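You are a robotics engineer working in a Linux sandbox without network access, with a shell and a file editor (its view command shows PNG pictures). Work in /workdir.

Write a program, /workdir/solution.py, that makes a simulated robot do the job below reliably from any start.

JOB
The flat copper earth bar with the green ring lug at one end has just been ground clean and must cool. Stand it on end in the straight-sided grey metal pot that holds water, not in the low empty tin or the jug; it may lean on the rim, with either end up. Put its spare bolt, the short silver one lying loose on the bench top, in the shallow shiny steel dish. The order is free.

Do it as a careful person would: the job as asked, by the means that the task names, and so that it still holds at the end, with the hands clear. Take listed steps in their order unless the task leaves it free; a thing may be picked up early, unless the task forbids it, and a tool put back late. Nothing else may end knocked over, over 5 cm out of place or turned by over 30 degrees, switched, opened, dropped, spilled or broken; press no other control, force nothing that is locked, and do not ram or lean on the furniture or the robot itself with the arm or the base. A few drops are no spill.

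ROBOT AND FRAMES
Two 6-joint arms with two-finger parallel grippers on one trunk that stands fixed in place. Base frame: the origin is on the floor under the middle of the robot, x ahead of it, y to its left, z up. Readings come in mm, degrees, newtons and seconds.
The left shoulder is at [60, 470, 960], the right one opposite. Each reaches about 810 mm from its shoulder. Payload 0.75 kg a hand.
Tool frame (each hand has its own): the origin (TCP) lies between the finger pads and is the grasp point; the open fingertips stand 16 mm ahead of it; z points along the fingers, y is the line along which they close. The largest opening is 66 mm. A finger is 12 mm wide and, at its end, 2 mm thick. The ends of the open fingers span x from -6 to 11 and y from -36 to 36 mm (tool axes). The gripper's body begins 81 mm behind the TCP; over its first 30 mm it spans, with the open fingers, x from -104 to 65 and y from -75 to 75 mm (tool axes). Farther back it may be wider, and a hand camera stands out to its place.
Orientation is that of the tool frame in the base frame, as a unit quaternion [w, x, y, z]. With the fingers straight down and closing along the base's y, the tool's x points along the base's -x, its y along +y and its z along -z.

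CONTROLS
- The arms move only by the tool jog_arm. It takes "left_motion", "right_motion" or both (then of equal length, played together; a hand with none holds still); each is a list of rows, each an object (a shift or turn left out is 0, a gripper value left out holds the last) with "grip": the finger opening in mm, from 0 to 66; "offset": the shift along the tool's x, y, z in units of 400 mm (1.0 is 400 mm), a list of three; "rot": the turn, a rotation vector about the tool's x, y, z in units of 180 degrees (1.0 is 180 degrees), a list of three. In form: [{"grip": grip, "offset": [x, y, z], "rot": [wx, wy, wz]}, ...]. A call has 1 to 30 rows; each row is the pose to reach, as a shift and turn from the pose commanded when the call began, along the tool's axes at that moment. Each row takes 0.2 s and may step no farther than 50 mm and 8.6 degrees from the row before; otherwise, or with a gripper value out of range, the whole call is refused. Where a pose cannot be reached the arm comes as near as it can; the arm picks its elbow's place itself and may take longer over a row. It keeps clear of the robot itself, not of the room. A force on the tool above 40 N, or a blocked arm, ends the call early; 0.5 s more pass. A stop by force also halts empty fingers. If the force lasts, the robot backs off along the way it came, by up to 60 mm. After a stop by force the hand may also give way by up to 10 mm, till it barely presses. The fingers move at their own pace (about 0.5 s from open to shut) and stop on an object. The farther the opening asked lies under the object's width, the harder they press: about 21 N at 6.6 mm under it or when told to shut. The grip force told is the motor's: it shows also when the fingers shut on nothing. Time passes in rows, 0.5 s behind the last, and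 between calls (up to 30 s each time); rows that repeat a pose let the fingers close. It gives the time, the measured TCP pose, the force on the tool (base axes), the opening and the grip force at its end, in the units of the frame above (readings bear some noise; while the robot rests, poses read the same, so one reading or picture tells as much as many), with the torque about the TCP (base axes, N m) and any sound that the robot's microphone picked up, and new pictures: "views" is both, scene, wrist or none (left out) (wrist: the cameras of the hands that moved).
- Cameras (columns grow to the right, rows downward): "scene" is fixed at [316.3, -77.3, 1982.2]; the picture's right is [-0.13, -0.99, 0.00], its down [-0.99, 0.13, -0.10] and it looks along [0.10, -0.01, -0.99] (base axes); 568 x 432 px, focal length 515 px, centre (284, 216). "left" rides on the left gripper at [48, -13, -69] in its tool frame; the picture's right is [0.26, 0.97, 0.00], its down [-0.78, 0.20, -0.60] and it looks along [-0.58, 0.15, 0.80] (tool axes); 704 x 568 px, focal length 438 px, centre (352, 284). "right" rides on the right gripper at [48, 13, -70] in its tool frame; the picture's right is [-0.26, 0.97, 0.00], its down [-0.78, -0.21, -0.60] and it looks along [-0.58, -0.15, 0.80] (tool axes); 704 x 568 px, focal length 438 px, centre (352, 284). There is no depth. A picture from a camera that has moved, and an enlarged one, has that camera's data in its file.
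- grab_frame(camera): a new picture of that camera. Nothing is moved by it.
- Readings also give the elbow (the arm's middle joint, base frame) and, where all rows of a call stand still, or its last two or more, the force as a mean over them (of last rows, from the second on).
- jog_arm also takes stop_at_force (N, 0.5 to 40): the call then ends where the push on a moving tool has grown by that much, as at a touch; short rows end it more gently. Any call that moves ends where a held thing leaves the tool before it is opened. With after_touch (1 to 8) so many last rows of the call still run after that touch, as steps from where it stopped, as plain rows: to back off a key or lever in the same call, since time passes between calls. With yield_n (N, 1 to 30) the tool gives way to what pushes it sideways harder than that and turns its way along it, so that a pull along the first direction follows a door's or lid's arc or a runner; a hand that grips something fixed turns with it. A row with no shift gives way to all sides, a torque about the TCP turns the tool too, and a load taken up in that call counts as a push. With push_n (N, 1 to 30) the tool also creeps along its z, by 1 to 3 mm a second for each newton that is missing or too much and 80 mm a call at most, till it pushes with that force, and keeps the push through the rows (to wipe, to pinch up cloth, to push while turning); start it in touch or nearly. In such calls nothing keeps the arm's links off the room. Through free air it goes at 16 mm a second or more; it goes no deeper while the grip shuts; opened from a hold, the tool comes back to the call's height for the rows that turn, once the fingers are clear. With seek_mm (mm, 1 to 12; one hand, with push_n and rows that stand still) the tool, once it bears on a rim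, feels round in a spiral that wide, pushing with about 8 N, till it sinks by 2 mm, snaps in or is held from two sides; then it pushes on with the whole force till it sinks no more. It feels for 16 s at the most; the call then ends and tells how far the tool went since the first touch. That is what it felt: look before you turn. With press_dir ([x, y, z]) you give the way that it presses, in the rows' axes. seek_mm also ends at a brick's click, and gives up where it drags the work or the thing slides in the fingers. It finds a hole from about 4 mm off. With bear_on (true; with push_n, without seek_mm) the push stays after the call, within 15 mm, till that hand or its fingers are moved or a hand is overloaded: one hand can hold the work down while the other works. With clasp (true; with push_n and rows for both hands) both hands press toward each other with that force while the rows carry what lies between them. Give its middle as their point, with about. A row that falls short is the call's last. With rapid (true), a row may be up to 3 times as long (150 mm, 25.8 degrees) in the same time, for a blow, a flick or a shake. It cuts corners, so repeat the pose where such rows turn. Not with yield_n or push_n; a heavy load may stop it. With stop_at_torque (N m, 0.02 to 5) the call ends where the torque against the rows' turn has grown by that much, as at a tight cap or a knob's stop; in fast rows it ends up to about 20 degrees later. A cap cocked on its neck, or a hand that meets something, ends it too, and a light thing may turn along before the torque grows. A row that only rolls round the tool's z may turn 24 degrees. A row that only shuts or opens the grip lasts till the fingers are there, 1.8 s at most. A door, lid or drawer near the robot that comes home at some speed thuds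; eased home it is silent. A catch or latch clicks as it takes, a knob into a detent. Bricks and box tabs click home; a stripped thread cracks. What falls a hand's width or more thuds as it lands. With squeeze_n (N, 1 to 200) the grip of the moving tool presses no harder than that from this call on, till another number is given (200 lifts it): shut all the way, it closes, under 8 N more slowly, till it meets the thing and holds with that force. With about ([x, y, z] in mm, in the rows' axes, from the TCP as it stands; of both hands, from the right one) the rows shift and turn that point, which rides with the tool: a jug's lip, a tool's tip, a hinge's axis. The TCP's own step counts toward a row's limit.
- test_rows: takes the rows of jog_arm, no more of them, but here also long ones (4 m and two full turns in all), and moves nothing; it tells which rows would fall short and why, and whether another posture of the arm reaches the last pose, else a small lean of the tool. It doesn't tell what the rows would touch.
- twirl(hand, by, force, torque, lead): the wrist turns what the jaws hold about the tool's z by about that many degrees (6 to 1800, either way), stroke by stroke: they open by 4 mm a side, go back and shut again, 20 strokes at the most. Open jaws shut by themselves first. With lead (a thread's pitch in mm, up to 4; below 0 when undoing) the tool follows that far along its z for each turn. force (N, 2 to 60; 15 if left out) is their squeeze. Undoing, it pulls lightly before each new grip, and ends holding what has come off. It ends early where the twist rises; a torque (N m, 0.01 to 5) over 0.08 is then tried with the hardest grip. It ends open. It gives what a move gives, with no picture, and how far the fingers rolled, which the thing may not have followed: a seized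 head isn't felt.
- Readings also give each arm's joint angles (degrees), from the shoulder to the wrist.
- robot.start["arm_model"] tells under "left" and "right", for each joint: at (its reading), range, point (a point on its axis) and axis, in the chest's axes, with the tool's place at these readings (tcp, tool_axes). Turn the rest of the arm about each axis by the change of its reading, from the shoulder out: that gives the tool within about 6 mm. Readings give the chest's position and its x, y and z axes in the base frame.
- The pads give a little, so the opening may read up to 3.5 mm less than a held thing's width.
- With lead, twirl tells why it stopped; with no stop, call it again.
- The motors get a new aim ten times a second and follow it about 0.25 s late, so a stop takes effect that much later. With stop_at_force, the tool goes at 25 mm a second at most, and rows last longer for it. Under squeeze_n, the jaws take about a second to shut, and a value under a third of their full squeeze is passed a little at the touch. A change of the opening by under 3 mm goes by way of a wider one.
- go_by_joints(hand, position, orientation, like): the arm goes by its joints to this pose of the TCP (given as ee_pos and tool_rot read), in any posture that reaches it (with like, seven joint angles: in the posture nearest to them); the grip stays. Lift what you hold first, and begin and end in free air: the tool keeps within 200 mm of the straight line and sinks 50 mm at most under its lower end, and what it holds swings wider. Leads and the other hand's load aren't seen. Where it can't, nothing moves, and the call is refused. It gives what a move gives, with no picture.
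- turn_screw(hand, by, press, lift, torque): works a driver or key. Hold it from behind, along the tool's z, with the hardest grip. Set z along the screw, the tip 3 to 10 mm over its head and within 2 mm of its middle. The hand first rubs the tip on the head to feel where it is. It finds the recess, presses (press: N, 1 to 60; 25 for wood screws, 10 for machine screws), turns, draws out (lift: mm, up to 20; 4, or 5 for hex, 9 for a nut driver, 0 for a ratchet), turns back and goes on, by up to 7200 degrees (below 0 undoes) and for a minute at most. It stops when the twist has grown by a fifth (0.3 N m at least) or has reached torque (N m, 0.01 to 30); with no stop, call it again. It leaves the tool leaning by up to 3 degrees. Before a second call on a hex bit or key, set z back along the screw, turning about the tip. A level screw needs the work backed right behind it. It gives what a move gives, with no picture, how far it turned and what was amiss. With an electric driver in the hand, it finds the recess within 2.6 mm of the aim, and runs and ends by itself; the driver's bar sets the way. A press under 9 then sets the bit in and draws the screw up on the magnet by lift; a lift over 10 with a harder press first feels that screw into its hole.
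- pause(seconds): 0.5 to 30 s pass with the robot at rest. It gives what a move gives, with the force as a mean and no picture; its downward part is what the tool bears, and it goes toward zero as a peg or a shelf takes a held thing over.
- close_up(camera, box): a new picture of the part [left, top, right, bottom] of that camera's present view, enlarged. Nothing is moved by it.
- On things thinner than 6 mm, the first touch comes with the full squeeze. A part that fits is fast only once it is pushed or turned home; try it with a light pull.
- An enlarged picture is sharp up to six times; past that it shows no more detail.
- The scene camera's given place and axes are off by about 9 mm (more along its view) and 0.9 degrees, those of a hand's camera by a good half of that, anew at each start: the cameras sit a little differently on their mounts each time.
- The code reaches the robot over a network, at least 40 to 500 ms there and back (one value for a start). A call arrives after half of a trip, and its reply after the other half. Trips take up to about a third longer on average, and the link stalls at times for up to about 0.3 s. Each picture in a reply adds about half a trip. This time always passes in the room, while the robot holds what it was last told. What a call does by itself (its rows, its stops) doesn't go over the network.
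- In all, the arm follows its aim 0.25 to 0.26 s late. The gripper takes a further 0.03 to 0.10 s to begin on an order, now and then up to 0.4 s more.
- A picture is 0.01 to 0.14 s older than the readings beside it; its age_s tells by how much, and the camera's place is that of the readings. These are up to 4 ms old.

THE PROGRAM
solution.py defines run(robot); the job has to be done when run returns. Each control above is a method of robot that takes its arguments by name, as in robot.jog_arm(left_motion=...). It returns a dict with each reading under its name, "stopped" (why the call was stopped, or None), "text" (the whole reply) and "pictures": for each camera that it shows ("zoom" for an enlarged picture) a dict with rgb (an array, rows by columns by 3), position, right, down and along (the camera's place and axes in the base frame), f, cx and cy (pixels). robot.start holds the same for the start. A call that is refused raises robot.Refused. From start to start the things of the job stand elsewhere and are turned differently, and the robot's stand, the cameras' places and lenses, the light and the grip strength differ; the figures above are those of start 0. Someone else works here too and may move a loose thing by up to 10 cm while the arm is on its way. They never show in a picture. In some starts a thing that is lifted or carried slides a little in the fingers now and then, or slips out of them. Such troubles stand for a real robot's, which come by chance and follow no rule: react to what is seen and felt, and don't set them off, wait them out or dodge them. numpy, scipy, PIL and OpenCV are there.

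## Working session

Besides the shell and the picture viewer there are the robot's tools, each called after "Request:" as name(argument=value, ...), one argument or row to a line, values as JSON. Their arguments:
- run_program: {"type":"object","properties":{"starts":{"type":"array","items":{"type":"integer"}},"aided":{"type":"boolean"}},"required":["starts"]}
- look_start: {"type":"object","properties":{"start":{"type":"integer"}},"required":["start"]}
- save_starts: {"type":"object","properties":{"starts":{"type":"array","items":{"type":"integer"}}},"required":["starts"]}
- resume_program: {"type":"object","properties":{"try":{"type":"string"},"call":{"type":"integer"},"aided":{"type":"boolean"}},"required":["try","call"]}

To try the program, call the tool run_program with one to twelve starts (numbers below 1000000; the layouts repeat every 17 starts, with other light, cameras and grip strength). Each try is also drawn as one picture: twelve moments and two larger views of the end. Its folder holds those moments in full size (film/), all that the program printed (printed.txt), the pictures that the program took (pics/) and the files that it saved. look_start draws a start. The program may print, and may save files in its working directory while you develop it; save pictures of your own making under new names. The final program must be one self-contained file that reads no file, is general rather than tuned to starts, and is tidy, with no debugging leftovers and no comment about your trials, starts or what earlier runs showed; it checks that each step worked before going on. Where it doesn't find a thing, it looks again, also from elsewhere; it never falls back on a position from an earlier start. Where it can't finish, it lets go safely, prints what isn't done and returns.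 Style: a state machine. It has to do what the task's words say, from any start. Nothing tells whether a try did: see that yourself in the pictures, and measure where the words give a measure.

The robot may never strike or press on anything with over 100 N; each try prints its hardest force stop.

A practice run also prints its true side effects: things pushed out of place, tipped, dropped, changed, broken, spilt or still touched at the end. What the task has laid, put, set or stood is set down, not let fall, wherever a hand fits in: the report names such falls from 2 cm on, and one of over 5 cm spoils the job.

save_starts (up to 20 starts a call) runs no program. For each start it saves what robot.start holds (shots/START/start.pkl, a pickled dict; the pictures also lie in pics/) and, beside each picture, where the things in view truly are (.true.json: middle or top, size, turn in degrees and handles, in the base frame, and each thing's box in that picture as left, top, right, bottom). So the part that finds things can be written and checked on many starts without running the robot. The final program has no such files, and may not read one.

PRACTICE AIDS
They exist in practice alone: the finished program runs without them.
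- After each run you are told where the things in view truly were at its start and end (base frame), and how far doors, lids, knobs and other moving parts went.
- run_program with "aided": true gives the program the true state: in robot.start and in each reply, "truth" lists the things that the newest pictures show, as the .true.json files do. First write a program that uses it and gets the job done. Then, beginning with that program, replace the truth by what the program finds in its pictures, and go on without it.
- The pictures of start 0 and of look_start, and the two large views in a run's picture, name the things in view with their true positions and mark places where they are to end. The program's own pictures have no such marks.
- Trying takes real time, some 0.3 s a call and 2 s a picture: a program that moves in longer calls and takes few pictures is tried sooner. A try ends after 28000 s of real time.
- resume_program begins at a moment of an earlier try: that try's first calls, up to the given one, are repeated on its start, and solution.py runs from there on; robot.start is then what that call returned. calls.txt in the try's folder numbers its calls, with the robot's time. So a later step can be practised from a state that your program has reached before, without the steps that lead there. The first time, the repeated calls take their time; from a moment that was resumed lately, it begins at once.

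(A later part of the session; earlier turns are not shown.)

```bash
cd /workdir; cat src/c_find.py
```

```text
# ---------------------------------------------------------------- finding the things

def ranked(things):
    return sorted(things, key=lambda thing: -thing.score)


def edge_field(view, grid, z):
    """The edges on level z as complex numbers (strength up to 1, twice their normal's angle), and where seen."""
    logs, seen, _ = view.flatten(grid, z)
    layers = blur(np.dstack([logs.mean(2), 1.5 * (logs[..., 0] - logs[..., 2])]), 0.8)
    gy, gx = np.gradient(layers, grid.step, axis=(0, 1))
    return ((gx + 1j * gy) ** 2).sum(2) / ((gx ** 2 + gy ** 2).sum(2) + 0.03 ** 2) * seen, seen


def circle_score(view, grid, radius, z):
    """For each centre, how well the edges on level z follow a circle of that radius (1 at the most)."""
    field, seen = edge_field(view, grid, z)
    dx, dy = grid.offsets(radius + 5)
    weight = np.exp(-0.5 * ((np.hypot(dx, dy) - radius) / max(1.5, grid.step)) ** 2)
    weight /= weight.sum()
    shown = np.maximum(fftconvolve(seen, weight, "same"), 0.55)
    return fftconvolve(field, weight * np.exp(-2j * np.arctan2(dy, dx)), "same").real / shown


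def vessel_score(vessel, view, grid):
    """For each centre, how well the edges follow the vessel's rim and its water line or floor."""
    return np.average([circle_score(view, grid, radius, BENCH_Z + z) for radius, z, _ in vessel.circles], 0,
                      [weight for _, _, weight in vessel.circles])


def find_vessel(vessel, view, low, high, step):
    """Round vessels of the right size and height that are of bare steel."""
    grid = Grid(low - vessel.radius, high + vessel.radius, step)
    top = Top(view, grid, BENCH_Z + vessel.height)
    coloured = top.ring_mean(np.maximum(1 - 1.5 * top.steel, 0) * top.seen, 0, 0.85 * vessel.radius)
    score = vessel_score(vessel, view, grid) * (1 - 0.5 * coloured)
    return [Thing(np.r_[xy, BENCH_Z], 0.0, s) for xy, s in grid.peaks(score, 20, 3)]


def trace_vessel(vessel, view, thing):
    """The vessel in a view that shows only a part of it; None unless the best fit far around is where it stood."""
    grid = Grid(thing.centre - 110 - vessel.radius, thing.centre + 110 + vessel.radius, 1.2)
    for xy, score in grid.peaks(vessel_score(vessel, view, grid) * (grid.distances(thing.centre) < 110), 20, 1):
        note("find", "pot" if vessel is POT else "dish", [(xy.round(), 0, round(score, 2))])  #DEV
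        if score > 0.2 and apart(xy, thing.centre) < 25:
            return Thing(np.r_[xy, BENCH_Z], 0.0, score)
    return None


def outline(*sides):
    """Points and outward normals along straight sides, each given as (from, to, normal, points)."""
    points = np.concatenate([np.linspace(a, b, n) for a, b, _, n in sides])
    return points, np.concatenate([np.tile(normal, (n, 1)) for _, _, normal, n in sides]).astype(float)


BOLT_OUTLINE = outline(((-25, 5), (18, 5), (0, 1), 15), ((-25, -5), (18, -5), (0, -1), 15),
                       ((-27.5, -2), (-27.5, 2), (-1, 0), 2), ((27.5, -6), (27.5, 6), (1, 0), 4),
                       ((23, 8.5), (26, 8.5), (0, 1), 2), ((23, -8.5), (26, -8.5), (0, -1), 2))
BAR_OUTLINE = outline(((-84, 9), (58, 9), (0, 1), 25), ((-84, -9), (58, -9), (0, -1), 25),
                      ((-86, -6), (-86, 6), (-1, 0), 6), ((86, -3), (86, 3), (1, 0), 3),
                      ((71, 12.5), (76, 12.5), (0, 1), 3), ((71, -12.5), (76, -12.5), (0, -1), 3))


def fit_bolt(top, place):
    """The bolt's outline moved from a rough place (x, y, yaw toward the head) onto the edges of the steel."""
    points, normals = BOLT_OUTLINE

    def contrast(x):
        inner, outer = (top.at(top.steel, placed(points + gap * normals, *x)) for gap in (-2.5, 2.5))
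        return (inner - outer).mean()

    place, score = climb(contrast, place, [1.5, 1.5, 0.06])
    return Thing(np.r_[place[:2], BENCH_Z], place[2], score)


def find_bolt(view, low, high, step):
    """Short steel rods with a head and with bare wood round them."""
    top = Top(view, Grid(low - 45, high + 45, step), BENCH_Z + 8)
    not_wood = np.clip((np.hypot(top.red, top.yellow) - 0.03) / 0.09, ~top.seen, 1)
    offsets = np.dstack(top.grid.offsets(41))
    yaws, scores = np.arange(0, 180, 12) * DEG, []
    for yaw in yaws:
        u, v = np.abs(placed(offsets, 0, 0, -yaw)).transpose(2, 0, 1)
        body = ((u < 26) & (v < 4.5)) * (1 + (u > 16))
        around = ((u < 28) & (v > 10) & (v < 16)) + 2 * ((u > 32) & (u < 41) & (v < 6))
        scores.append(top.mean(top.steel, body) - 1.1 * top.mean(not_wood, around))
    scores, found = np.array(scores), []
    for xy, alone in top.grid.peaks(scores.max(0), 20, 4):
        col, row = top.grid.to_pixels(xy).round().astype(int)
        yaw = yaws[scores[:, row, col].argmax()]
        bolt = ranked(fit_bolt(top, np.r_[xy, yaw + turn]) for turn in (0, np.pi))[0]
        found.append(bolt._replace(score=(2 * bolt.score + alone) / 3))
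    return ranked(found)


def fit_bar(top, place):
    """The bar's outline moved from a rough place (x, y, yaw toward the ring) onto the edges near it."""
    points, normals = BAR_OUTLINE
    lit = top.lit.astype(np.float32)

    def contrast(x, gap):
        inner, outer = (placed(points + g * normals, *x) for g in (-gap, gap))
        steps = [weight * (top.at(layer, inner) - top.at(layer, outer))
                 for layer, weight in ((top.red, 1), (top.yellow, 0.7), (top.bright, 0.3))]
        shown = top.at(lit, inner) * top.at(lit, outer)
        return (np.tanh(np.linalg.norm(steps, axis=0) / 0.15) * shown), shown

    for gap in (3, max(1.5, 0.8 * top.grid.step)):
        place, _ = climb(lambda x: contrast(x, gap)[0].mean(), place, [1.5, 1.5, 0.015])
    edges, shown = contrast(place, 2.5)
    return Thing(np.r_[place[:2], BENCH_Z], place[2], edges.sum() / max(shown.sum(), 0.3 * len(shown)))


def ring_score(top):
    """For each place, how much it looks like the middle of the bar's green ring."""
    green = np.clip(np.minimum(top.yellow, 0) - top.red, -0.1, 0.5) * top.lit
    return top.ring_mean(green, 6, 12) - top.ring_mean(np.maximum(green, 0), 15, 21)


def find_bar(view, low, high, step):
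    """Green rings with a copper strip running from them."""
    top = Top(view, Grid(low - 100, high + 100, step), BENCH_Z + 4)
    copper = 0.3 * np.minimum(np.abs(top.red), 0.2) + 0.7 * np.clip(top.red, 0, 0.2)
    strip = np.dstack(np.meshgrid(np.arange(-156, -14, 4.0), [-15, -5, 0, 5, 15]))
    yaws, found = np.arange(0, 360, 1.0) * DEG, []
    for ring, score in top.grid.peaks(ring_score(top), 15, 4):
        values = top.at(copper, placed(strip, *ring, yaws[:, None, None]))
        contrast = (values[:, 1:4].mean(1) - values[:, [0, 4]].max(1)).mean(1)
        best = contrast.argmax()
        if score > 0.08 and contrast[best] > 0.015:
            middle = ring - (BAR_LENGTH / 2 - RING_RADIUS) * along(yaws[best])[:2]
            bar = fit_bar(top, np.r_[middle, yaws[best]])
            found.append(bar._replace(score=bar.score * min(score / 0.16, 1)))
    return ranked(found)


Finder = namedtuple("Finder", "search least")
FINDERS = {"pot": Finder(partial(find_vessel, POT), 0.4), "dish": Finder(partial(find_vessel, DISH), 0.33),
           "bar": Finder(find_bar, 0.45), "bolt": Finder(find_bolt, 0.68)}


def find_near(name, view, centre, radius, step=0.8):
    """The named thing, if the view shows it within the radius of that place."""
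    search, least = FINDERS[name]
    found = [thing for thing in search(view, centre[:2] - radius, centre[:2] + radius, step)
             if apart(thing.centre, centre) < radius]
    note("find", name, [(t.centre[:2].round(), round(np.degrees(t.yaw)), round(float(t.score), 2)) for t in found[:2]])  #DEV
    return found[0] if found and found[0].score >= least else None


def trace_again(name, view, thing):
    """The lying thing's outline fitted anew to a view from close by; None if it no longer fits."""
    fit, height = (fit_bolt, 8) if name == "bolt" else (fit_bar, 4)
    found = fit(Top(view, Grid(thing.centre - 110, thing.centre + 110, 0.7), BENCH_Z + height),
                np.r_[thing.centre[:2], thing.yaw])
    note("again", found.centre - thing.centre, np.degrees(found.yaw - thing.yaw), found.score)  #DEV
    return found if found.score > 0.5 else None


def bolt_in_dish(view, dish):
    """Whether the bolt's two straight sides show on the dish's floor."""
    grid = Grid(dish.centre - 65, dish.centre + 65, 0.8)
    field = edge_field(view, grid, BENCH_Z + DISH.floor + 7)[0] * (grid.distances(dish.centre) < 58)
    offsets, best = np.dstack(grid.offsets(27)), 0
    for yaw in np.arange(0, 180, 4) * DEG:
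        u, v = placed(offsets, 0, 0, -yaw).transpose(2, 0, 1)
        across = -(field * np.exp(-2j * yaw)).real
        sides = [np.exp(-0.5 * (v - side * 0.45 * BOLT_WIDTH) ** 2) * (abs(u) < 23) for side in (-1, 1)]
        best = max(best, np.minimum(*(cv2.filter2D(across, -1, side / side.sum()) for side in sides)).max())
    note("bolt_in_dish", best)  #DEV
    return best > 0.38


def bar_in_pot(view, pot):
    """Whether copper rises out of the pot's mouth, with the green ring nowhere outside it."""
    top = Top(view, Grid(pot.centre - 150, pot.centre + 150, 1.0), BENCH_Z + POT.height)
    distance = top.grid.distances(pot.centre)
    note("bar_in_pot", (top.red[distance < POT.radius] > 0.08).sum(), ring_score(top)[distance > POT.radius + 25].max())  #DEV
    return (top.red[distance < POT.radius] > 0.08).sum() > 40 and ring_score(top)[distance > POT.radius + 25].max() < 0.14
```

```bash
cd /workdir; cat src/d_held.py src/e_hand.py
```

```text
# ---------------------------------------------------------------- the bar in the hand and in the pot

BAR_INSET = 35.0
STRIP_CORNERS = np.array(list(product((-2, 2), (-BAR_WIDTH / 2, BAR_WIDTH / 2), (0, BAR_LENGTH - 22))))
RING_CORNERS = np.array([[x, RING_RADIUS * np.sin(a), BAR_LENGTH - RING_RADIUS * (1 + np.cos(a))]
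                         for x in (-2, 2) for a in np.arange(0, 360, 30) * DEG])


class Hold(namedtuple("Hold", "bend stub x y skew")):
    """The bar in the tool frame: it passes the fingertips at (x, y), bent from z toward -x, `stub` from its end."""

    def points(self, on_bar):
        """Points given as (along the bar's thickness, along its width, from its plain end)."""
        c, s = np.cos(self.bend), np.sin(self.bend)
        axes = np.array([[c, 0, s], [0, 1, 0], [-s, self.skew, c]])
        return (np.asarray(on_bar) - [0, 0, self.stub]) @ axes + [self.x, self.y, 14]

    @property
    def foot(self):
        return self.points([0, 0, BAR_LENGTH])


def bar_colours(view):
    """How much each pixel looks like copper, and like the green of the ring (each from 0 to 1)."""
    tint = tints(np.log(blur(view.rgb, 1.0).astype(np.float32) + 10))
    red, yellow = np.moveaxis(tint - wood_tint(tint[::5, ::5][view.lit[::5, ::5] > 0]), -1, 0)
    copper = np.clip((red - 0.7 * np.maximum(yellow, 0) - 0.02) / 0.08, 0, 1)
    green = np.clip((1.2 * np.minimum(yellow, 0) - red - 0.04) / 0.1, 0, 1)
    return copper, green


def sum_under(view, image, corners):
    """The sum of an image over the pixels that a convex body covers."""
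    hull = cv2.convexHull(np.clip(view.project(corners), -2000, 2000).astype(np.float32))[:, 0]
    low = np.clip(hull.min(0), 0, view.size - 1).astype(int)
    high = np.clip(hull.max(0) + 2, low + 1, view.size).astype(int)
    part = image[low[1]:high[1], low[0]:high[0]]
    mask = cv2.fillConvexPoly(np.zeros(part.shape, np.uint8), (16 * (hull - low)).astype(np.int32), 255, cv2.LINE_AA, 4)
    return float(np.einsum("ij,ij", part, mask.astype(np.float32))) / 255


def find_hold(view):
    """How the bar lies in the fingers, from a hand camera's view in the tool frame; None if it is not there."""
    copper, green = bar_colours(view)
    strip = np.maximum(copper, 0.5 * green) * 1.6 - 0.6 * (view.rgb.min(2) < 235)
    strip, ring = np.minimum(strip, 1).astype(np.float32), 6 * green - 0.1
    usual, spread = np.array([0, BAR_INSET, 5, 0, 0]), np.array([np.inf, 15, 4, 2, 2 * DEG])

    def score(x):
        hold = Hold(*x)
        return (sum_under(view, strip, hold.points(STRIP_CORNERS)) + sum_under(view, ring, hold.points(RING_CORNERS))
                - 40 * (((x - usual) / spread) ** 2).sum())

    starts = sorted(map(np.array, product(np.arange(-40, 70, 2.5) * DEG, range(10, 50, 6), (1, 5, 9), [0], [0])), key=score)
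    x, value = max((climb(score, x, [2 * DEG, 3, 1.5, 1, DEG]) for x in starts[-6:]), key=lambda pair: pair[1])
    note("hold", np.degrees(x[0]), x[1:4], np.degrees(x[4]), round(value))  #DEV
    return Hold(*x) if value > 500 else None


# ---------------------------------------------------------------- one arm

class Setback(Exception):
    """A step did not work; the bench has to be looked over again."""


class Hand:
    """One arm. Poses are true ones, in the map; `shift` and `twist` hold the readings' error."""

    WRIST, UPPER_ARM, FOREARM = 200.0, 305.8, 300.0

    def __init__(self, robot, side):
        self.robot, self.side = robot, side
        self.shoulder = np.add(robot.start["arm_model"][side]["point"][1], robot.start["chest position"])
        self.shift, self.twist = np.zeros(3), np.eye(3)
        self.mounts, self.margin = [], 0
        self.holding = None
        self.take(robot.start)
        self.order = self.read

    def take(self, reply):
        w, x, y, z = reply[self.side + "_tool_rot"]
        self.read = Pose(np.array(reply[self.side + "_ee_pos"], float), Rotation.from_quat([x, y, z, w]).as_matrix())
        self.opening = reply[self.side + "_grip_width"]
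        self.reply = reply

    @property
    def pose(self):
        return Pose(self.read.p + self.shift, self.twist @ self.read.R)

    def as_read(self, pose):
        return Pose(pose.p - self.shift, self.twist.T @ pose.R)

    def outward(self, point):
        return azimuth(point - self.shoulder)

    def room(self, pose):
        """About how many mm the arm is from its nearest limit or singular posture at this pose."""
        wrist = pose.p - self.shift - self.WRIST * pose.R[:, 2] - self.shoulder
        reach = np.linalg.norm(wrist)
        cosine = (reach ** 2 + self.FOREARM ** 2 - self.UPPER_ARM ** 2) / (2 * reach * self.FOREARM)
        rise = np.arcsin(wrist[2] / reach) - np.arccos(min(cosine, 1))
        x, y, z = (np.cos(rise) * along(azimuth(wrist)) + np.sin(rise) * UP) @ pose.R
        pitch, spin = np.arccos(z) / DEG, abs(np.arctan2(y, -x)) / DEG
        return min(598 - reach, 4 * (123 - pitch), 3 * (pitch - 15), 3 * (168 - spin)) - self.margin

    def within_reach(self, pose):
        """The pose, drawn toward the shoulder as far as the arm needs."""
        inward = -along(self.outward(pose.p))
        options = [Pose(pose.p + d * inward, pose.R) for d in range(0, 200, 10)]
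        return max(options, key=lambda option: min(self.room(option), 10))

    def path(self, a, b, step, turn):
        """Poses on the straight way from a to b that turn the way round which the wrist allows."""
        def split(pose):
            _, _, z, w = Rotation.from_matrix(pose.R @ FINGERS_DOWN).as_quat()
            radial = self.outward(pose.p - self.WRIST * pose.R[:, 2])
            heading = radial + wrap(2 * np.arctan2(z, w) - radial)
            return np.r_[pose.p, heading, rotation_vector(pose.R @ FINGERS_DOWN @ rotation(-heading * UP))]

        start, change = split(a), split(b) - split(a)
        count = int(max(np.linalg.norm(change[:3]) / step, (abs(change[3]) + np.linalg.norm(change[4:])) / turn)) + 1
        return [Pose(x[:3], rotation(x[4:]) @ rotation(x[3] * UP) @ FINGERS_DOWN)
                for x in start + change * np.linspace(0, 1, count + 1)[1:, None]]

    def play(self, poses, grip=None, **options):
        """Command these poses (as the arm reads them), one a row."""
        for first in range(0, len(poses), 30):
            part = poses[first:first + 30]
            rows = [{"offset": (self.order.R.T @ (pose.p - self.order.p) / 400).tolist(),
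                     "rot": (rotation_vector(self.order.R.T @ pose.R) / np.pi).tolist()} for pose in part]
            if grip is not None:
                rows[0]["grip"] = float(grip)
            try:
                self.take(self.robot.jog_arm(**{self.side + "_motion": rows}, **options))
            except self.robot.Refused as refusal:
                raise Setback(f"the {self.side} arm refused to move: {refusal}") from refusal
            fell_short = "short" in self.reply["text"]
            self.order = self.read if self.reply["stopped"] or fell_short else part[-1]
            trace(self)  #DEV
            if self.holding and self.opening < 1.5:
                lost, self.holding = self.holding, None
                raise Setback(f"the {lost} has slipped out of the fingers")
            if self.reply["stopped"]:
                raise Setback(f"the {self.side} arm was stopped: {self.reply['stopped']}")
            if fell_short and not close(self.read, poses[-1]):
                self.margin = min(self.margin + 10, 40)
                raise Setback(f"the {self.side} arm does not reach where it was sent")

    def move(self, target, step=35, turn=7.5 * DEG, **options):
        self.play(self.path(self.order, self.as_read(target), step, turn), **options)

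    def nudge(self, target, step=12, **options):
        """Move by just what is missing to the target, so that the joints' lag is made up for."""
        goal = self.as_read(target)
        self.play(self.path(self.order, Pose(self.order.p + goal.p - self.read.p, goal.R @ self.read.R.T @ self.order.R),
                            step, 4 * DEG), **options)

    def rise(self, height, step=20, **options):
        self.move(self.within_reach(raised(self.pose, height)), step, **options)

    def squeeze(self, force=200, rows=3):
        self.play([self.order] * rows, 0, squeeze_n=force)

    def let_go(self, opening):
        self.holding = None
        self.play([self.order] * 4, opening, squeeze_n=200)

    def lower_to_touch(self, gap, doubt):
        """Go down in small steps till the hand stops following, then take the pressure off.

        The touch is expected `gap` below, give or take `doubt`. Returns whether the hand got about that far.
        """
        heights = [self.read.p[2]]
        for _ in range(40):
            self.play([raised(self.order, -2)] * 2)
            heights.append(self.read.p[2])
            left = gap - (heights[0] - heights[-1])
            idle_steps = sum(height - heights[-1] < 1.2 for height in heights[:-1])
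            pressing = self.reply[self.side + "_ft_force"][2] > 27
            if idle_steps >= (3 if left < doubt else 9) or pressing or left < -1.5 * doubt:
                break
        self.play([raised(self.order, 2 * idle_steps + 1)] * 2)
        note("touch", left)  #DEV
        return left < 1.6 * doubt

    def camera(self):
        """A new picture, with the camera's place in the tool frame and the fingers left out."""
        self.play([self.order], views="wrist")
        view = View(self.reply["pictures"][self.side])
        view = view.moved(self.read.R.T @ (view.p - self.read.p), self.read.R.T @ view.R)
        if not self.holding and len(self.mounts) < 4:
            self.mounts.append(fit_mount(view, self.opening))
            note("mount", self.mounts[-1])  #DEV
        best = max(fit for _, fit in self.mounts)
        view.p = view.p + np.median([shift for shift, fit in self.mounts if fit >= min(best, 0.7 * best)], 0)
        for side in (-1, 1):
            view.hide(finger_corners(side, self.opening, 65))
        return view

    def look(self, bench_map, doubt=30, local=None):
        """A picture placed in the map; where it fits the map, it also corrects the hand's pose."""
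        local = local or self.camera()
        guess = local.moved(self.pose.p + self.pose.R @ local.p, self.pose.R @ local.R)
        view = register(guess, bench_map, doubt) or register(guess, bench_map, 90) or guess
        R = view.R @ local.R.T
        shift, twist = view.p - R @ local.p - self.read.p, R @ self.read.R.T
        if abs(shift[2]) < 35 and np.linalg.norm(rotation_vector(twist)) < 16 * DEG:
            self.shift, self.twist = shift, twist
        else:
            view = guess
        note("look", "UNSURE" if view is guess else "", self.shift, np.degrees(rotation_vector(self.twist)), getattr(register, "info", None), "pose", self.pose.p)  #DEV
        keep("view", (view, local, self.pose))  #DEV
        return view

    def park(self):
        """Stand beside the work, out of the fixed camera's way; what is held stays over the bench."""
        side = np.sign(self.shoulder[1])
        target = Pose(np.array([430, 450 * side, 1140] if self.holding else [280, 490 * side, 1160.0]), tool_axes(0, 0))
        if np.linalg.norm(self.order.p - target.p) > 30:
            self.play(self.path(self.order, target, 40, 7.5 * DEG), None if self.holding else 66)


# ---------------------------------------------------------------- choosing poses

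ENTRY_HEIGHT = POT.height + 38
Grasp = namedtuple("Grasp", "turn tilt")
Stance = namedtuple("Stance", "turn entry_lean final_lean")


def hand_hull(opening):
    """Points on the outside of the fingers, the gripper's body and its camera, in the tool frame."""
    points = []
    for back in np.linspace(0, 97, 7):
        half = opening / 2 + 2 + 0.42 * back
        points += product((-1 - min(0.35 * back, 30), 9 + min(0.2 * back, 20)), (-half, 0, half), [16 - back])
    points += product(np.linspace(-104, 65, 8), np.linspace(-75, 75, 7), (-81, -111))
    points += product((45, 70), (-35, 0, 35), [-60])
    return np.array(points)


def clearance(pose, opening, vessels):
    """Least distance from the hand to the walls of these vessels, each given with its centre."""
    points, least = pose.p + hand_hull(opening) @ pose.R.T, np.inf
    for vessel, centre in vessels:
        beside = np.hypot(*(points - centre)[:, :2].T) - vessel.radius
        beside *= np.sign(apart(pose.p, centre) - vessel.radius)
        over = points[:, 2] - BENCH_Z - vessel.height
        least = min(least, np.hypot(np.maximum(beside, 0), np.maximum(over, 0)).min())
    return least


def shortfall(value, wanted):
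    return max(wanted - value, 0) ** 2 / wanted


def tips_at(point, axes):
    """The pose with these axes whose lowest fingertip edge is at the point."""
    x = 4.2 + np.clip(-axes[2, 0] / (8 * DEG), -1, 1) * 4.8
    return Pose(point - axes @ [x, 0, 16], axes)


def choose_grasp(hand, spot, yaw, opening, vessels, dislike):
    """The turn from the thing's yaw, and the tilt, with which to pinch it at the spot."""
    def cost(grasp):
        pose = tips_at(spot, tool_axes(yaw + grasp.turn, grasp.tilt))
        room = min(hand.room(pose), hand.room(raised(pose, 40)))
        return (dislike(grasp) + 200 * abs(np.sin(grasp.turn)) + shortfall(room, 40)
                + 5 * shortfall(clearance(pose, opening, vessels), 30))

    turns = np.add.outer([0, 180], [0, -15, 15]).ravel() * DEG
    return min((Grasp(*pair) for pair in product(turns, np.arange(-20, 31, 10) * DEG)), key=cost)


def standing(hand, hold, pot, stance, height):
    """The hand's pose with the bar's foot so high over the pot's floor and its top leaning toward the arm.

    High up the foot is over the middle of the pot; low down the bar all but touches the rim.
    """
    heading = hand.outward(pot.centre) + stance.turn
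    lean = np.interp(height, (30, ENTRY_HEIGHT), (stance.final_lean, stance.entry_lean))
    axes = tool_axes(heading, -lean - hold.bend)
    toward_rim = np.interp(height, (30, 75), (38 - (POT.height - POT.floor) * np.tan(stance.final_lean), 0))
    return Pose(pot.centre + toward_rim * along(heading) + (POT.floor + height) * UP - axes @ hold.foot, axes)


def choose_stance(hand, pot, bend):
    """From which side and at what lean to bring the bar into the pot: as upright as the arm's reach allows."""
    hold = Hold(bend, BAR_INSET, 5, 0, 0)
    present_turn = wrap(azimuth(-hand.pose.R[:, 0]) - hand.outward(hand.pose.p))

    def cost(stance):
        room = min(hand.room(standing(hand, hold, pot, stance, height)) for height in (0, 30, 75, ENTRY_HEIGHT))
        return (abs(stance.entry_lean / DEG - 16) + 2 * stance.final_lean / DEG + shortfall(room, 50)
                + 5 * abs(stance.turn - present_turn))

    options = product(np.outer([-1, 1], np.arange(130, 161, 10)).ravel(), np.arange(16, 41, 4), (5, 20, 30))
    return min((Stance(*np.radians(option)) for option in options), key=cost)
```

```bash
cd /workdir; cat src/f_job.py src/z_dev.py; cat dev/build.sh dev/mode.sh dev/s.sh dev/dishviews.py dev/pics.py
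```

```text
# ---------------------------------------------------------------- the job

Piece = namedtuple("Piece", "target in_place opening widths")
PIECES = {"bolt": Piece("dish", bolt_in_dish, 28.0, (5, 21)), "bar": Piece("pot", bar_in_pot, 36.0, (13.5, 22))}
MOST_TRIES, MOST_SEARCHES, MOST_SETBACKS = 8, 3, 20
CARRY_Z = BENCH_Z + 280


class Job:
    """A state machine: each state is a method that returns the next state, or None at the end.

    survey -> pick_bolt -> place_bolt -> survey
    survey -> pick_bar -> turn_bar -> place_bar -> survey
    survey -> search, where the fixed camera misses something
    survey -> lay_down, where what is held cannot be put in its place
    any setback -> back_off -> survey
    """

    def __init__(self, robot):
        self.robot = robot
        self.hands = [Hand(robot, "left"), Hand(robot, "right")]
        self.hand, self.name, self.source = self.hands[0], None, None
        self.scene, self.map, self.things = None, [], {}
        self.set_down, self.done = set(), set()
        self.tries, self.searches = Counter(), Counter()
        self.setbacks = self.setbacks_at_pick = 0

    def run(self):
        state = self.survey
        while state and self.setbacks < 2 * MOST_SETBACKS:
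            note("==", state.__name__)  #DEV
            try:
                state = state()
            except Setback as setback:
                print(f"{state.__name__}: {setback}")
                note("SETBACK", setback)  #DEV
                self.setbacks += 1
                state = self.back_off
        for name, piece in PIECES.items():
            if name not in self.done:
                print(f"NOT DONE: the {name} is not seen in the {piece.target}.")
            elif name not in self.set_down:
                print(f"NOT DONE AS ASKED: the {name} is in the {piece.target}, but it fell in and was not set down.")
            else:
                print(f"The {name} is in the {piece.target}.")

    # -------- looking and deciding

    def close_up(self, centre):
        """An enlarged picture of the fixed camera; it also sharpens the map there."""
        scene = self.scene
        half = 150 * scene.f / ((centre - scene.p) @ scene.R[:, 2]) * scene.size / scene.size[1]
        middle = np.clip(scene.project(centre), half, scene.size - half)
        box = np.r_[middle - half, middle + half].round().astype(int).tolist()
        self.map.append(View(self.robot.close_up(camera="scene", box=box)["pictures"]["zoom"]))
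        return self.map[-1]

    def locate(self, name):
        """The thing as the fixed camera shows it, or None."""
        search, least = FINDERS[name]
        for rough in search(self.without_vessels(self.scene), *WORK_AREA, 1.8)[:3]:
            if rough.score > 0.75 * least:
                thing = find_near(name, self.without_vessels(self.close_up(rough.centre)), rough.centre, 25)
                if thing:
                    return thing
        return None

    def vessels(self):
        return [(vessel, self.things[name].centre) for name, vessel in VESSELS.items() if self.things[name]]

    def without_vessels(self, view):
        """A copy of a view with the vessels found so far painted over."""
        view = copy(view)
        for vessel, centre in self.vessels():
            view.paint_over([centre + (radius + 2) * along(angle) + z * UP for angle in np.arange(0, 360, 15) * DEG
                             for radius, z in ((vessel.foot_radius, 0), (vessel.radius, vessel.height))])
        return view

    def missing(self):
        needed = [PIECES[self.name].target] + ([] if self.hand.holding else [self.name])
        return [name for name in needed if not self.things[name]]

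    def check_in_place(self, name, view):
        """Whether the view shows a piece that has been handled in its vessel."""
        target = self.things[PIECES[name].target]
        seen = bool(target and self.tries[name] and PIECES[name].in_place(view, target))
        if seen:
            self.done.add(name)
        return seen

    def survey(self):
        """Look the bench over with the fixed camera, check what is in place and choose the next piece."""
        for hand in self.hands:
            hand.park()
        self.scene = View(self.robot.grab_frame(camera="scene")["pictures"]["scene"])
        self.map, self.things, loose = [self.scene], dict.fromkeys(FINDERS), []
        for name, piece in PIECES.items():
            self.things[piece.target] = self.locate(piece.target)
            if self.hand.holding != name and not self.check_in_place(name, self.map[-1]):
                loose.append(name)
        for name in loose:
            self.things[name] = self.locate(name)
            if self.things[name]:
                self.done.discard(name)
        self.map = [self.without_vessels(view) for view in self.map]
        waiting = [name for name in PIECES if name not in self.done and self.setbacks < MOST_SETBACKS
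                   and self.tries[name] < MOST_TRIES and self.searches[name] < MOST_SEARCHES]
        if self.hand.holding:
            if self.name not in waiting or self.setbacks - self.setbacks_at_pick > 3:
                return self.lay_down
        elif waiting:
            self.name = min(waiting, key=lambda name: self.searches[name])
        else:
            return None
        return self.search if self.missing() else self.next_step()

    def next_step(self):
        if self.hand.holding:
            return self.place_bolt if self.name == "bolt" else self.turn_bar
        self.tries[self.name] += 1
        return self.pick_bolt if self.name == "bolt" else self.pick_bar

    def search(self):
        """Look for what is missing from close by, with the camera of each free hand."""
        for hand in (hand for hand in self.hands if not hand.holding):
            for y, tilt in product((440, 270, 90), (-10 * DEG, 15 * DEG)):
                spot = np.array([400, y * np.sign(hand.shoulder[1]), BENCH_Z + 230])
                hand.move(hand.within_reach(Pose(spot, tool_axes(0, tilt))))
                view = hand.look(self.map, 70)
                middle = view.on_level(view.size * [0.5, 0.3], BENCH_Z)
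                for name in self.missing():
                    self.things[name] = find_near(name, self.without_vessels(view), middle, 170, 1.2)
                if not self.missing():
                    hand.park()
                    return self.next_step()
            hand.park()
        self.searches[self.name] += 1
        print(f"search: the {' and the '.join(self.missing())} cannot be found")
        return self.survey

    def back_off(self):
        for hand in self.hands:
            height = (CARRY_Z if hand.holding == "bar" else BENCH_Z + 190) - hand.pose.p[2]
            if height > 20:
                hand.rise(height)
        return self.survey

    # -------- picking up

    def look_at_piece(self, thing, near):
        """The lying piece as the hand's camera shows it, from overhead or from near."""
        if near:
            found = trace_again(self.name, self.hand.look(self.map), thing)
        else:
            self.map.insert(0, self.without_vessels(self.hand.look(self.map, 70)))
            found = find_near(self.name, self.map[0], thing.centre, 20)
        if not found or apart(found.centre, thing.centre) > (10 if near else 20):
            raise Setback(f"the {self.name} is not where it was")
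        return found

    def pinch(self, offset, dislike):
        """Bring the open fingers down round the lying piece, `offset` from its middle, and shut them."""
        name, piece, thing = self.name, PIECES[self.name], self.things[self.name]
        stops = thing.centre, self.things[piece.target].centre
        hand = self.hand = min(self.hands, key=lambda hand: max(apart(hand.shoulder, stop) for stop in stops))

        def spot():
            return thing.centre + offset * along(thing.yaw)

        def above(height):
            return tips_at(spot() + height * UP, tool_axes(heading, grasp.tilt))

        grasp = choose_grasp(hand, spot(), thing.yaw, piece.opening, self.vessels(), dislike)
        heading = thing.yaw + grasp.turn
        note("grasp", np.degrees(grasp), hand.room(above(0)), clearance(above(0), piece.opening, self.vessels()))  #DEV
        overhead = thing.centre - (68 if name == "bar" else 25) * along(heading) + 170 * UP
        hand.move(hand.within_reach(Pose(overhead, tool_axes(heading, 0))))
        thing = self.look_at_piece(thing, near=False)
        hand.move(above(45), 20, grip=piece.opening)
        for height in (16, 6, 6):
            thing = self.look_at_piece(thing, near=True)
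            if height > 6 or np.linalg.norm(hand.pose.p - above(height).p) > 5:
                hand.nudge(above(height))
        note("miss", hand.pose.p - above(6).p)  #DEV
        if not hand.lower_to_touch(hand.pose.p[2] - above(0).p[2], 5):
            raise Setback(f"the fingers do not get down beside the {name}")
        hand.squeeze()
        if not piece.widths[0] < hand.opening < piece.widths[1]:
            hand.let_go(piece.opening)
            raise Setback(f"the fingers have not shut on the {name}")
        hand.holding = name
        self.set_down.discard(name)
        self.source, self.setbacks_at_pick = (spot(), thing.yaw, grasp), self.setbacks

    def pick_bolt(self):
        self.pinch(3.5, lambda grasp: abs(grasp.tilt / DEG - 10) / 2)
        self.hand.rise(100)
        return self.place_bolt

    def pick_bar(self):
        """Pinch the bar's edges near its plain end, so lightly that it swings upright as it is lifted."""
        def dislike(grasp):
            facing_ring = np.cos(grasp.turn) > 0
            return abs(grasp.tilt / DEG - 10) / 2 if facing_ring else 20 + abs(grasp.tilt / DEG + 10) / 2

        self.pinch(BAR_INSET - BAR_LENGTH / 2, dislike)
        hand, (spot, yaw, grasp) = self.hand, self.source
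        hand.squeeze(5)
        hand.rise(175, 10)
        tilt = 23 * DEG if np.cos(grasp.turn) > 0 else grasp.tilt
        hand.move(hand.within_reach(Pose(np.r_[spot[:2], CARRY_Z], tool_axes(yaw + grasp.turn, tilt))), 15, 3 * DEG)
        hand.squeeze()
        return self.turn_bar

    # -------- putting in place

    def find_target(self, view):
        name = PIECES[self.name].target
        found = trace_vessel(VESSELS[name], view, self.things[name])
        if not found:
            raise Setback(f"the {name} is not where it was")
        return found

    def release(self, gap, doubt):
        """Lower the held piece till the vessel's floor, about `gap` below, bears it, and open the fingers."""
        piece = PIECES[self.name]
        if not self.hand.lower_to_touch(gap, doubt):
            raise Setback(f"the {self.name} does not get down to the floor of the {piece.target}")
        if self.name == "bar": self.hand.camera()  #DEV
        self.hand.let_go(piece.opening)
        self.set_down.add(self.name)

    def place_bolt(self):
        """Look at the dish from beside it, then come in low over its rim and set the bolt down."""
        hand, dish = self.hand, self.things["dish"]
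        approach = azimuth(dish.centre - hand.pose.p)

        def at(short, height, heading, tilt):
            point = dish.centre - short * along(approach) + (DISH.floor + height) * UP
            return tips_at(point, tool_axes(heading, tilt))

        def cost(way):
            poses = at(105, 112, way[0], 20 * DEG), at(0, 0, *way)
            free = min(clearance(pose, PIECES["bolt"].opening, self.vessels()) for pose in poses)
            return (abs(way[1] / DEG - 10) + 5 * abs(wrap(way[0] - hand.outward(dish.centre)))
                    + shortfall(min(map(hand.room, poses)), 40) + 5 * shortfall(free, 25))

        heading, tilt = min(product(approach + np.arange(-20, 41, 20) * DEG, np.arange(0, 31, 10) * DEG), key=cost)
        note("place", np.degrees([heading - approach, tilt]), cost((heading, tilt)))  #DEV
        hand.move(at(105, 112, heading, 20 * DEG), 25)
        dish = self.find_target(hand.look(self.map, 50))
        hand.move(at(15, 42, heading, tilt), 20)
        dish = self.find_target(hand.look(self.map))
        hand.nudge(at(0, 14, heading, tilt))
        self.release(hand.pose.p[2] - at(0, 0, heading, tilt).p[2], 10)
        hand.rise(60)
        axes = tool_axes(heading, tilt - 10 * DEG)
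        hand.move(hand.within_reach(Pose(dish.centre + axes @ [25, 0, -135], axes)), 25)
        self.check_in_place("bolt", hand.look(self.map, 50))
        return self.survey

    def look_past_bar(self):
        """A picture in the map with the held bar left out, and how that lies in the fingers."""
        local = self.hand.camera()
        hold = find_hold(local)
        if not hold:
            raise Setback("the bar is not seen in the fingers")
        for corners in (STRIP_CORNERS, RING_CORNERS):
            local.hide(hold.points(corners))
        return self.hand.look(self.map, 50, local), hold

    def turn_bar(self):
        """Turn the hand so that its camera looks down past the bar, and let the bar hang down there."""
        hand = self.hand
        turn = choose_stance(hand, self.things["pot"], 12 * DEG).turn
        spot = hand.within_reach(Pose(np.r_[hand.pose.p[:2], CARRY_Z], FINGERS_DOWN)).p
        hand.move(Pose(spot, tool_axes(hand.outward(spot) + turn, -35 * DEG)), 20, 6 * DEG)
        for force in (7, 5, 3, 2):
            if self.look_past_bar()[1].bend > 5 * DEG:
                break
            hand.squeeze(force, 6)
            hand.squeeze()
        return self.place_bar

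    def place_bar(self):
        hand, pot = self.hand, self.things["pot"]

        def above(height):
            return standing(hand, hold, pot, stance, height)

        _, hold = self.look_past_bar()
        stance = choose_stance(hand, pot, hold.bend)
        note("place", np.degrees(stance), round(hand.room(above(30))))  #DEV
        hand.move(above(ENTRY_HEIGHT), 20)
        for height in (75, 30, 10):
            view, hold = self.look_past_bar()
            pot = self.find_target(view)
            hand.nudge(above(height))
        self.release(hand.pose.p[2] - above(0).p[2], 9)
        note("miss", hand.pose.p - above(0).p)  #DEV
        hand.move(hand.within_reach(Pose(hand.pose.p - 60 * hand.pose.R[:, 2] + 50 * UP, hand.pose.R)), 15)
        self.check_in_place("bar", hand.look(self.map, 50))
        return self.survey

    def lay_down(self):
        """Put what is held back where it lay; the bar is stood on its ring and swung down about it."""
        hand, (spot, yaw, grasp) = self.hand, self.source
        length = BAR_LENGTH - BAR_INSET if self.name == "bar" else 0
        hanging_tilt = grasp.tilt if np.cos(grasp.turn) > 0 or not length else -40 * DEG

        def swung(lean, height):
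            point = spot + length * ((1 - np.sin(lean)) * along(yaw) + np.cos(lean) * UP) + height * UP
            tilt = np.interp(lean, (30 * DEG, 60 * DEG), (hanging_tilt, grasp.tilt))
            return tips_at(point, tool_axes(yaw + grasp.turn, tilt))

        hand.move(hand.within_reach(swung(30 * DEG, 130)), 25)
        hand.look(self.map, 50)
        hand.move(swung(30 * DEG, 20), 15)
        hand.squeeze(5)
        for lean in np.arange(45, 91, 15) * DEG:
            hand.move(swung(lean, 10), 10)
        hand.look(self.map)
        hand.lower_to_touch(hand.pose.p[2] - swung(90 * DEG, 0).p[2], 10)
        hand.let_go(PIECES[self.name].opening)
        return self.back_off


def run(robot):
    Job(robot).run()




# ---- dev harness
import pickle as _pk, time as _time, sys as _sys, traceback as _tb
_LOG, _TXT = [], []
np.set_printoptions(precision=1, suppress=True, linewidth=200)
def note(*a):
    _TXT.append(' '.join(str(round(float(x), 2)) if isinstance(x, (float, np.floating)) else str(x) for x in a))
def keep(tag, x):
    if tag == 'view':
        x = dict(p=x[0].p, R=x[0].R, lp=x[1].p, lR=x[1].R, pose=tuple(x[2]))
    _LOG.append((tag, x))
def trace(h):
    d, k = h.reply, h.side
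    extra = [l[:160] for l in d['text'].split('\n') if not l.startswith(('left_', 'right_', 'time_s', 'chest', 'truth', 'stops so')) and 'joints allow' not in l and l.strip()]
    if not d.get("pictures"): note(f"  [{len(_LOG)-1}] {k[0]} t={d['time_s']:.0f} p={h.pose.p} lag={h.read.p-h.order.p} F={d[k+'_ft_force']} w={h.opening} q={np.delete(d[k+'_joint angles'],2).round().astype(int)}", extra or '')
class _Spy:
    def __init__(s, r): s._r = r; s.start = r.start; s.Refused = r.Refused; _LOG.append(('start', r.start))
    def __getattr__(s, n):
        f = getattr(s._r, n)
        def call(**k):
            o = f(**k); _LOG.append((n, o))
            if o.get('pictures'):
                t = [t for t in o.get('truth', []) if t['name'] in ('copper earth bar', 'bolt')]
                note(f'  [{len(_LOG)-1}] pic', list(o['pictures']), [(x['name'][-4:], x['centre'], x['yaw'], x['tilt'], x['foot_top_z']) for x in t if x['foot_top_z'][1] > 880] or '')
            return o
        return call
_run = run
def run(robot):
    try:
        _run(_Spy(robot))
    except Exception:
        note(_tb.format_exc()); print(_tb.format_exc()[-300:])
    note('cpu', _time.process_time())
    open('trace.txt', 'w').write('\n'.join(_TXT)); _pk.dump(_LOG, open('log.pkl', 'wb'))
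MODE = "blind lay"
_Job_init, _locate, _find_target = Job.__init__, Job.locate, Job.find_target
def _init(self, robot):
    if "arm_model" not in robot.start:
        robot.start = dict(robot.start, arm_model={"left": {"point": [None, [60, 470, 0]]}, "right": {"point": [None, [60, -470, 0]]}})
    _Job_init(self, robot)
    if "bolt_only" in MODE: self.searches["bar"] = 99
    if "bar_only" in MODE: self.searches["bolt"] = 99
def _loc(self, name):
    piece = {"dish": "bolt", "pot": "bar"}.get(name, name)
    if "blind" in MODE and not self.tries[piece] and not self.searches[piece] > 1: return None
    return _locate(self, name)
def _ft(self, view):
    if "lay" in MODE and self.name == "bar" and not getattr(self, "laid", 0):
        self.setbacks += 4; self.laid = 1
        raise Setback("forced")
    return _find_target(self, view)
Job.__init__, Job.locate, Job.find_target = _init, _loc, _ft
#!/bin/bash
# build.sh dev|final
cd /workdir/src
if [ "$1" = final ]; then cat [a-y]_*.py | grep -v '#DEV' > ../solution.py; else cat [a-z]_*.py > ../solution.py; fi
python3 -c "import ast;ast.parse(open('/workdir/solution.py').read())" && wc -l ../solution.py
#!/bin/bash
sed -i "s/^MODE = .*/MODE = \"$1\"/" /workdir/src/z_dev.py; /workdir/dev/build.sh dev
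#!/bin/bash
python3 /workdir/dev/sum.py $@ | grep -v "^back_off" | sed -E 's/SETBACK (.{30}).*/SETBACK \1/; s/bolt_in_dish/BD/g; s/bar_in_pot/BP/g' | cut -c1-300
from env import *
import re
def getview(L,i):
    o=L[i][1]; side=list(o['pictures'])[0]; k=L[i+1][1]
    v=View(o['pictures'][side]).moved(k['lp'],k['lR'])
    for s in (-1,1): v.hide(finger_corners(s,o[side+'_grip_width'],65))
    return v,k
def collect(pat,state='place_bolt',name='dish',most=4):
    out=[]
    for d in sorted(glob.glob('/workdir/runs/'+pat)):
        T=open(d+'/trace.txt').read().split('\n'); L=None; st=None; n=0
        for l in T:
            if l.startswith('=='): st=l[3:]; j=0
            m=re.match(r" +\[(\d+)\] pic \['(\w+)",l)
            if m: i,cam=int(m[1]),m[2]
            m=re.match(r'find %s \[\(array\(\[([^]]*)\]\), \S+ ([\d.]+)'%name,l)
            if m and st==state and n<most:
                L=L or pickle.load(open(d+'/log.pkl','rb')); v,k=getview(L,i)
                out.append((d[14:]+':%d'%i,j,v,k,np.r_[np.array(m[1].split(','),float),860],float(m[2]))); n+=1; j+=1
    return out
if __name__=='__main__':
    D=collect('025*',most=2); pickle.dump(D,open('/tmp/D.pkl','wb'))
    ims=[]
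    for tag,j,v,k,c,s in D:
        if tag[9:11] not in ('54','57','67','52'): continue
        w=v.moved(k['p'],k['R']); im=(v.rgb*(0.5+0.5*v.clear[...,None])).astype(np.uint8)
        for r,z,_ in DISH.circles:
            for p in w.project([c+r*along(a)+z*UP for a in np.arange(0,360,10)*DEG]): cv2.circle(im,tuple(np.clip(p,-99,999).astype(int).tolist()),3,(255,0,0),-1)
        ims.append(im)
    mont(ims,4,350)
from lib import *
import sys
run=sys.argv[1]; cols=int(sys.argv[2]); w=int(sys.argv[3]); L=load(run)
idx=[int(a) for a in sys.argv[4:]]
mont([list(L[i][1]['pictures'].values())[0]['rgb'] for i in idx],cols,w,labels=idx)
```

```bash
cd /workdir; cat dev/t_dish4.py dev/env.py dev/lib.py; ls; ls runs 2>/dev/null | tail -30
```

```text
from dishviews import *
def ev(D,vessel,bar):
    out=[]
    for tag,j,v,k,c,s in D:
        if bar:
            hold=find_hold(v)
            for corners in (STRIP_CORNERS, RING_CORNERS): v.hide(hold.points(corners))
        w=v.moved(k['p'],k['R']); t=time.time()
        F=find_vessel(vessel,w,c[:2]-110,c[:2]+110,1.2); t=time.time()-t
        out.append((round(F[0].score-F[1].score,2),tag,j,'d=%.0f'%apart(F[0].centre,c),'s=%.2f'%F[0].score,'2nd %.2f at %.0f'%(F[1].score,apart(F[1].centre,c)),'%.1fs'%t))
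    for o in sorted(out)[:7]: print(o)
    print('max d',max(o[3] for o in out),'min s',min(o[4] for o in out),len(out))
ev(collect('025*',most=2),DISH,0); ev(collect('01[58]*','place_bar','pot',3),POT,1)
import sys,glob,json,time,pickle
sys.path.insert(0,'/workdir/dev')
from lib import *
note=lambda *a:None
exec(''.join(open(f).read() for f in sorted(glob.glob('/workdir/src/[a-y]_*.py'))))
np.set_printoptions(precision=1,suppress=True,linewidth=170)
LAY=pickle.load(open('/workdir/dev/layouts.pkl','rb'))
NAMES=dict(bar='copper earth bar',pot='quench pot',dish='steel parts dish',bolt='bolt')
def show(f,t):
    if f is None: return 'NONE'
    return '%s %.0f s=%.2f'%(f.centre[:2]-t['centre'][:2],(np.degrees(f.yaw)-t['yaw']+180)%360-180,f.score)
import pickle,glob,numpy as np,cv2
from PIL import Image
def load(run):
    return pickle.load(open(f'/workdir/runs/{run}/log.pkl','rb'))
def mont(ims,cols,w,out='/tmp/v.png',labels=None):
    h=max(int(i.shape[0]*w/i.shape[1]) for i in ims); h=min(h,int(w*1.3))
    rows=(len(ims)+cols-1)//cols
    W=np.zeros((h*rows,w*cols,3),np.uint8)
    for k,i in enumerate(ims):
        if i.ndim==2: i=np.dstack([i]*3)
        i=np.clip(i,0,255).astype(np.uint8)
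        s=min(w/i.shape[1],h/i.shape[0])
        j=cv2.resize(i,(int(i.shape[1]*s),int(i.shape[0]*s)),interpolation=cv2.INTER_AREA if s<1 else cv2.INTER_CUBIC)
        if labels: cv2.putText(j,str(labels[k]),(3,14),0,0.5,(255,255,0),1)
        W[(k//cols)*h:(k//cols)*h+j.shape[0],(k%cols)*w:(k%cols)*w+j.shape[1]]=j[...,:3]
    Image.fromarray(W).save(out)
dev
pics
runs
shots
solution.py
src
start0
018_start58
018_start59
018_start63
019_start45
020_start45
021_start45
022_start45
023_start45
024_start45
025_start52
025_start53
025_start54
025_start55
025_start56
025_start57
025_start64
025_start66
025_start67
026_start51
026_start54
026_start60
026_start61
026_start62
026_start65
026_start67
026_start75
026_start76
026_start79
027_start62
027_start79
```

```bash
cd /workdir; grep -n -E "^==|find dish|look|SETBACK|pic" runs/027_start62/trace.txt | cut -c1-190 | head -70
```

```text
1:== survey
4:  [3] pic ['scene'] 
5:  [4] pic ['zoom'] 
6:find dish [(array([ 367., -231.]), 0, 0.69)]
7:  [5] pic ['zoom'] 
9:  [6] pic ['zoom'] 
11:  [7] pic ['zoom'] 
13:== pick_bolt
16:  [9] pic ['right'] 
18:look  [ -1.7 -12.2   5.5] [-1.2 -1.2 -1.6] (176, 124) pose [ 392.8 -411.1 1037.7]
21:  [12] pic ['right'] 
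23:look  [ -3.2 -10.4   4. ] [-0.5 -1.1 -0.8] (156, 127) pose [ 421.9 -380.7  926.3]
26:  [15] pic ['right'] 
28:look  [-3.5 -9.9  4.1] [-0.4 -1.2 -0.7] (190, 165) pose [ 424.2 -382.5  893. ]
31:  [18] pic ['right'] 
33:look  [-3.4 -9.5  3.9] [-0.4 -1.2 -0.6] (170, 158) pose [ 426.  -384.   884.5]
44:== place_bolt
47:  [28] pic ['right'] [('bolt', [404.0, -325.0, 984.0], 88.0, 9, [972.0, 997.0])]
48:look  [ -3.8 -12.6   2.8] [-1.  -0.2 -1.5] (80, 74) pose [ 401.1 -332.1  999.5]
49:find dish [(array([ 363., -234.]), 0, 0.63)]
51:  [31] pic ['right'] [('bolt', [373.0, -234.0, 924.0], 90.0, 1, [915.0, 932.0])]
52:look UNSURE [ -3.8 -12.6   2.8] [-1.  -0.2 -1.5] (80, 74) pose [ 369.8 -240.9  936.8]
53:find dish [(array([ 365., -236.]), 0, 0.2)]
54:SETBACK the dish is not where it was
55:== back_off
57:== survey
59:  [35] pic ['scene'] [('bolt', [418.0, -449.0, 1132.0], -3.0, 9, [1119.0, 1144.0])]
60:  [36] pic ['zoom'] [('bolt', [419.0, -450.0, 1132.0], -3.0, 9, [1119.0, 1144.0])]
61:find dish [(array([ 367., -231.]), 0, 0.69)]
62:  [37] pic ['zoom'] [('bolt', [419.0, -450.0, 1132.0], -3.0, 9, [1120.0, 1144.0])]
64:  [38] pic ['zoom'] [('bolt', [419.0, -450.0, 1132.0], -3.0, 9, [1120.0, 1144.0])]
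66:== place_bolt
69:  [40] pic ['right'] [('bolt', [396.0, -325.0, 983.0], 83.0, 10, [970.0, 995.0])]
70:look  [ -4.5 -11.7   3.6] [-1.3 -0.2 -1.6] (82, 77) pose [ 393.  -331.1  998.8]
71:find dish [(array([ 363., -232.]), 0, 0.58)]
73:  [43] pic ['right'] [('bolt', [369.0, -237.0, 920.0], 84.0, 1, [912.0, 929.0])]
74:look UNSURE [ -4.5 -11.7   3.6] [-1.3 -0.2 -1.6] (82, 77) pose [ 365.1 -243.   934.5]
75:find dish [(array([ 365., -239.]), 0, 0.18)]
76:SETBACK the dish is not where it was
77:== back_off
79:== survey
81:  [47] pic ['scene'] [('bolt', [421.0, -450.0, 1132.0], -2.0, 9, [1120.0, 1144.0])]
82:  [48] pic ['zoom'] [('bolt', [421.0, -450.0, 1132.0], -2.0, 9, [1120.0, 1144.0])]
83:find dish [(array([ 367., -231.]), 0, 0.69)]
84:  [49] pic ['zoom'] [('bolt', [421.0, -450.0, 1132.0], -2.0, 9, [1120.0, 1145.0])]
86:  [50] pic ['zoom'] [('bolt', [421.0, -450.0, 1132.0], -2.0, 9, [1120.0, 1145.0])]
88:== place_bolt
91:  [52] pic ['right'] [('bolt', [397.0, -325.0, 982.0], 83.0, 10, [970.0, 995.0])]
92:look  [ -4.5 -12.    3. ] [-1.1 -0.2 -1.5] (80, 74) pose [ 394.1 -330.9  997.9]
93:find dish [(array([ 363., -232.]), 0, 0.56)]
95:  [55] pic ['right'] [('bolt', [369.0, -236.0, 921.0], 84.0, 1, [913.0, 929.0])]
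96:look UNSURE [ -4.5 -12.    3. ] [-1.1 -0.2 -1.5] (80, 74) pose [ 365.3 -241.9  934. ]
97:find dish [(array([ 365., -239.]), 0, 0.19)]
98:SETBACK the dish is not where it was
99:== back_off
101:== survey
103:  [59] pic ['scene'] [('bolt', [419.0, -449.0, 1132.0], -3.0, 9, [1119.0, 1144.0])]
104:  [60] pic ['zoom'] [('bolt', [419.0, -449.0, 1132.0], -3.0, 9, [1119.0, 1144.0])]
105:find dish [(array([ 367., -231.]), 0, 0.69)]
106:  [61] pic ['zoom'] [('bolt', [420.0, -449.0, 1132.0], -3.0, 9, [1120.0, 1144.0])]
108:  [62] pic ['zoom'] [('bolt', [420.0, -449.0, 1132.0], -3.0, 9, [1120.0, 1144.0])]
110:== place_bolt
113:  [64] pic ['right'] [('bolt', [396.0, -326.0, 983.0], 83.0, 10, [970.0, 995.0])]
114:look  [ -4.6 -11.6   3.7] [-1.3 -0.2 -1.5] (83, 78) pose [ 393.3 -331.2  999. ]
115:find dish [(array([ 363., -232.]), 0, 0.59)]
117:  [67] pic ['right'] [('bolt', [370.0, -237.0, 920.0], 84.0, 1, [912.0, 929.0])]
118:look UNSURE [ -4.6 -11.6   3.7] [-1.3 -0.2 -1.5] (83, 78) pose [ 366.3 -242.7  934.3]
119:find dish [(array([ 365., -239.]), 0, 0.18)]
120:SETBACK the dish is not where it was
121:== back_off
```

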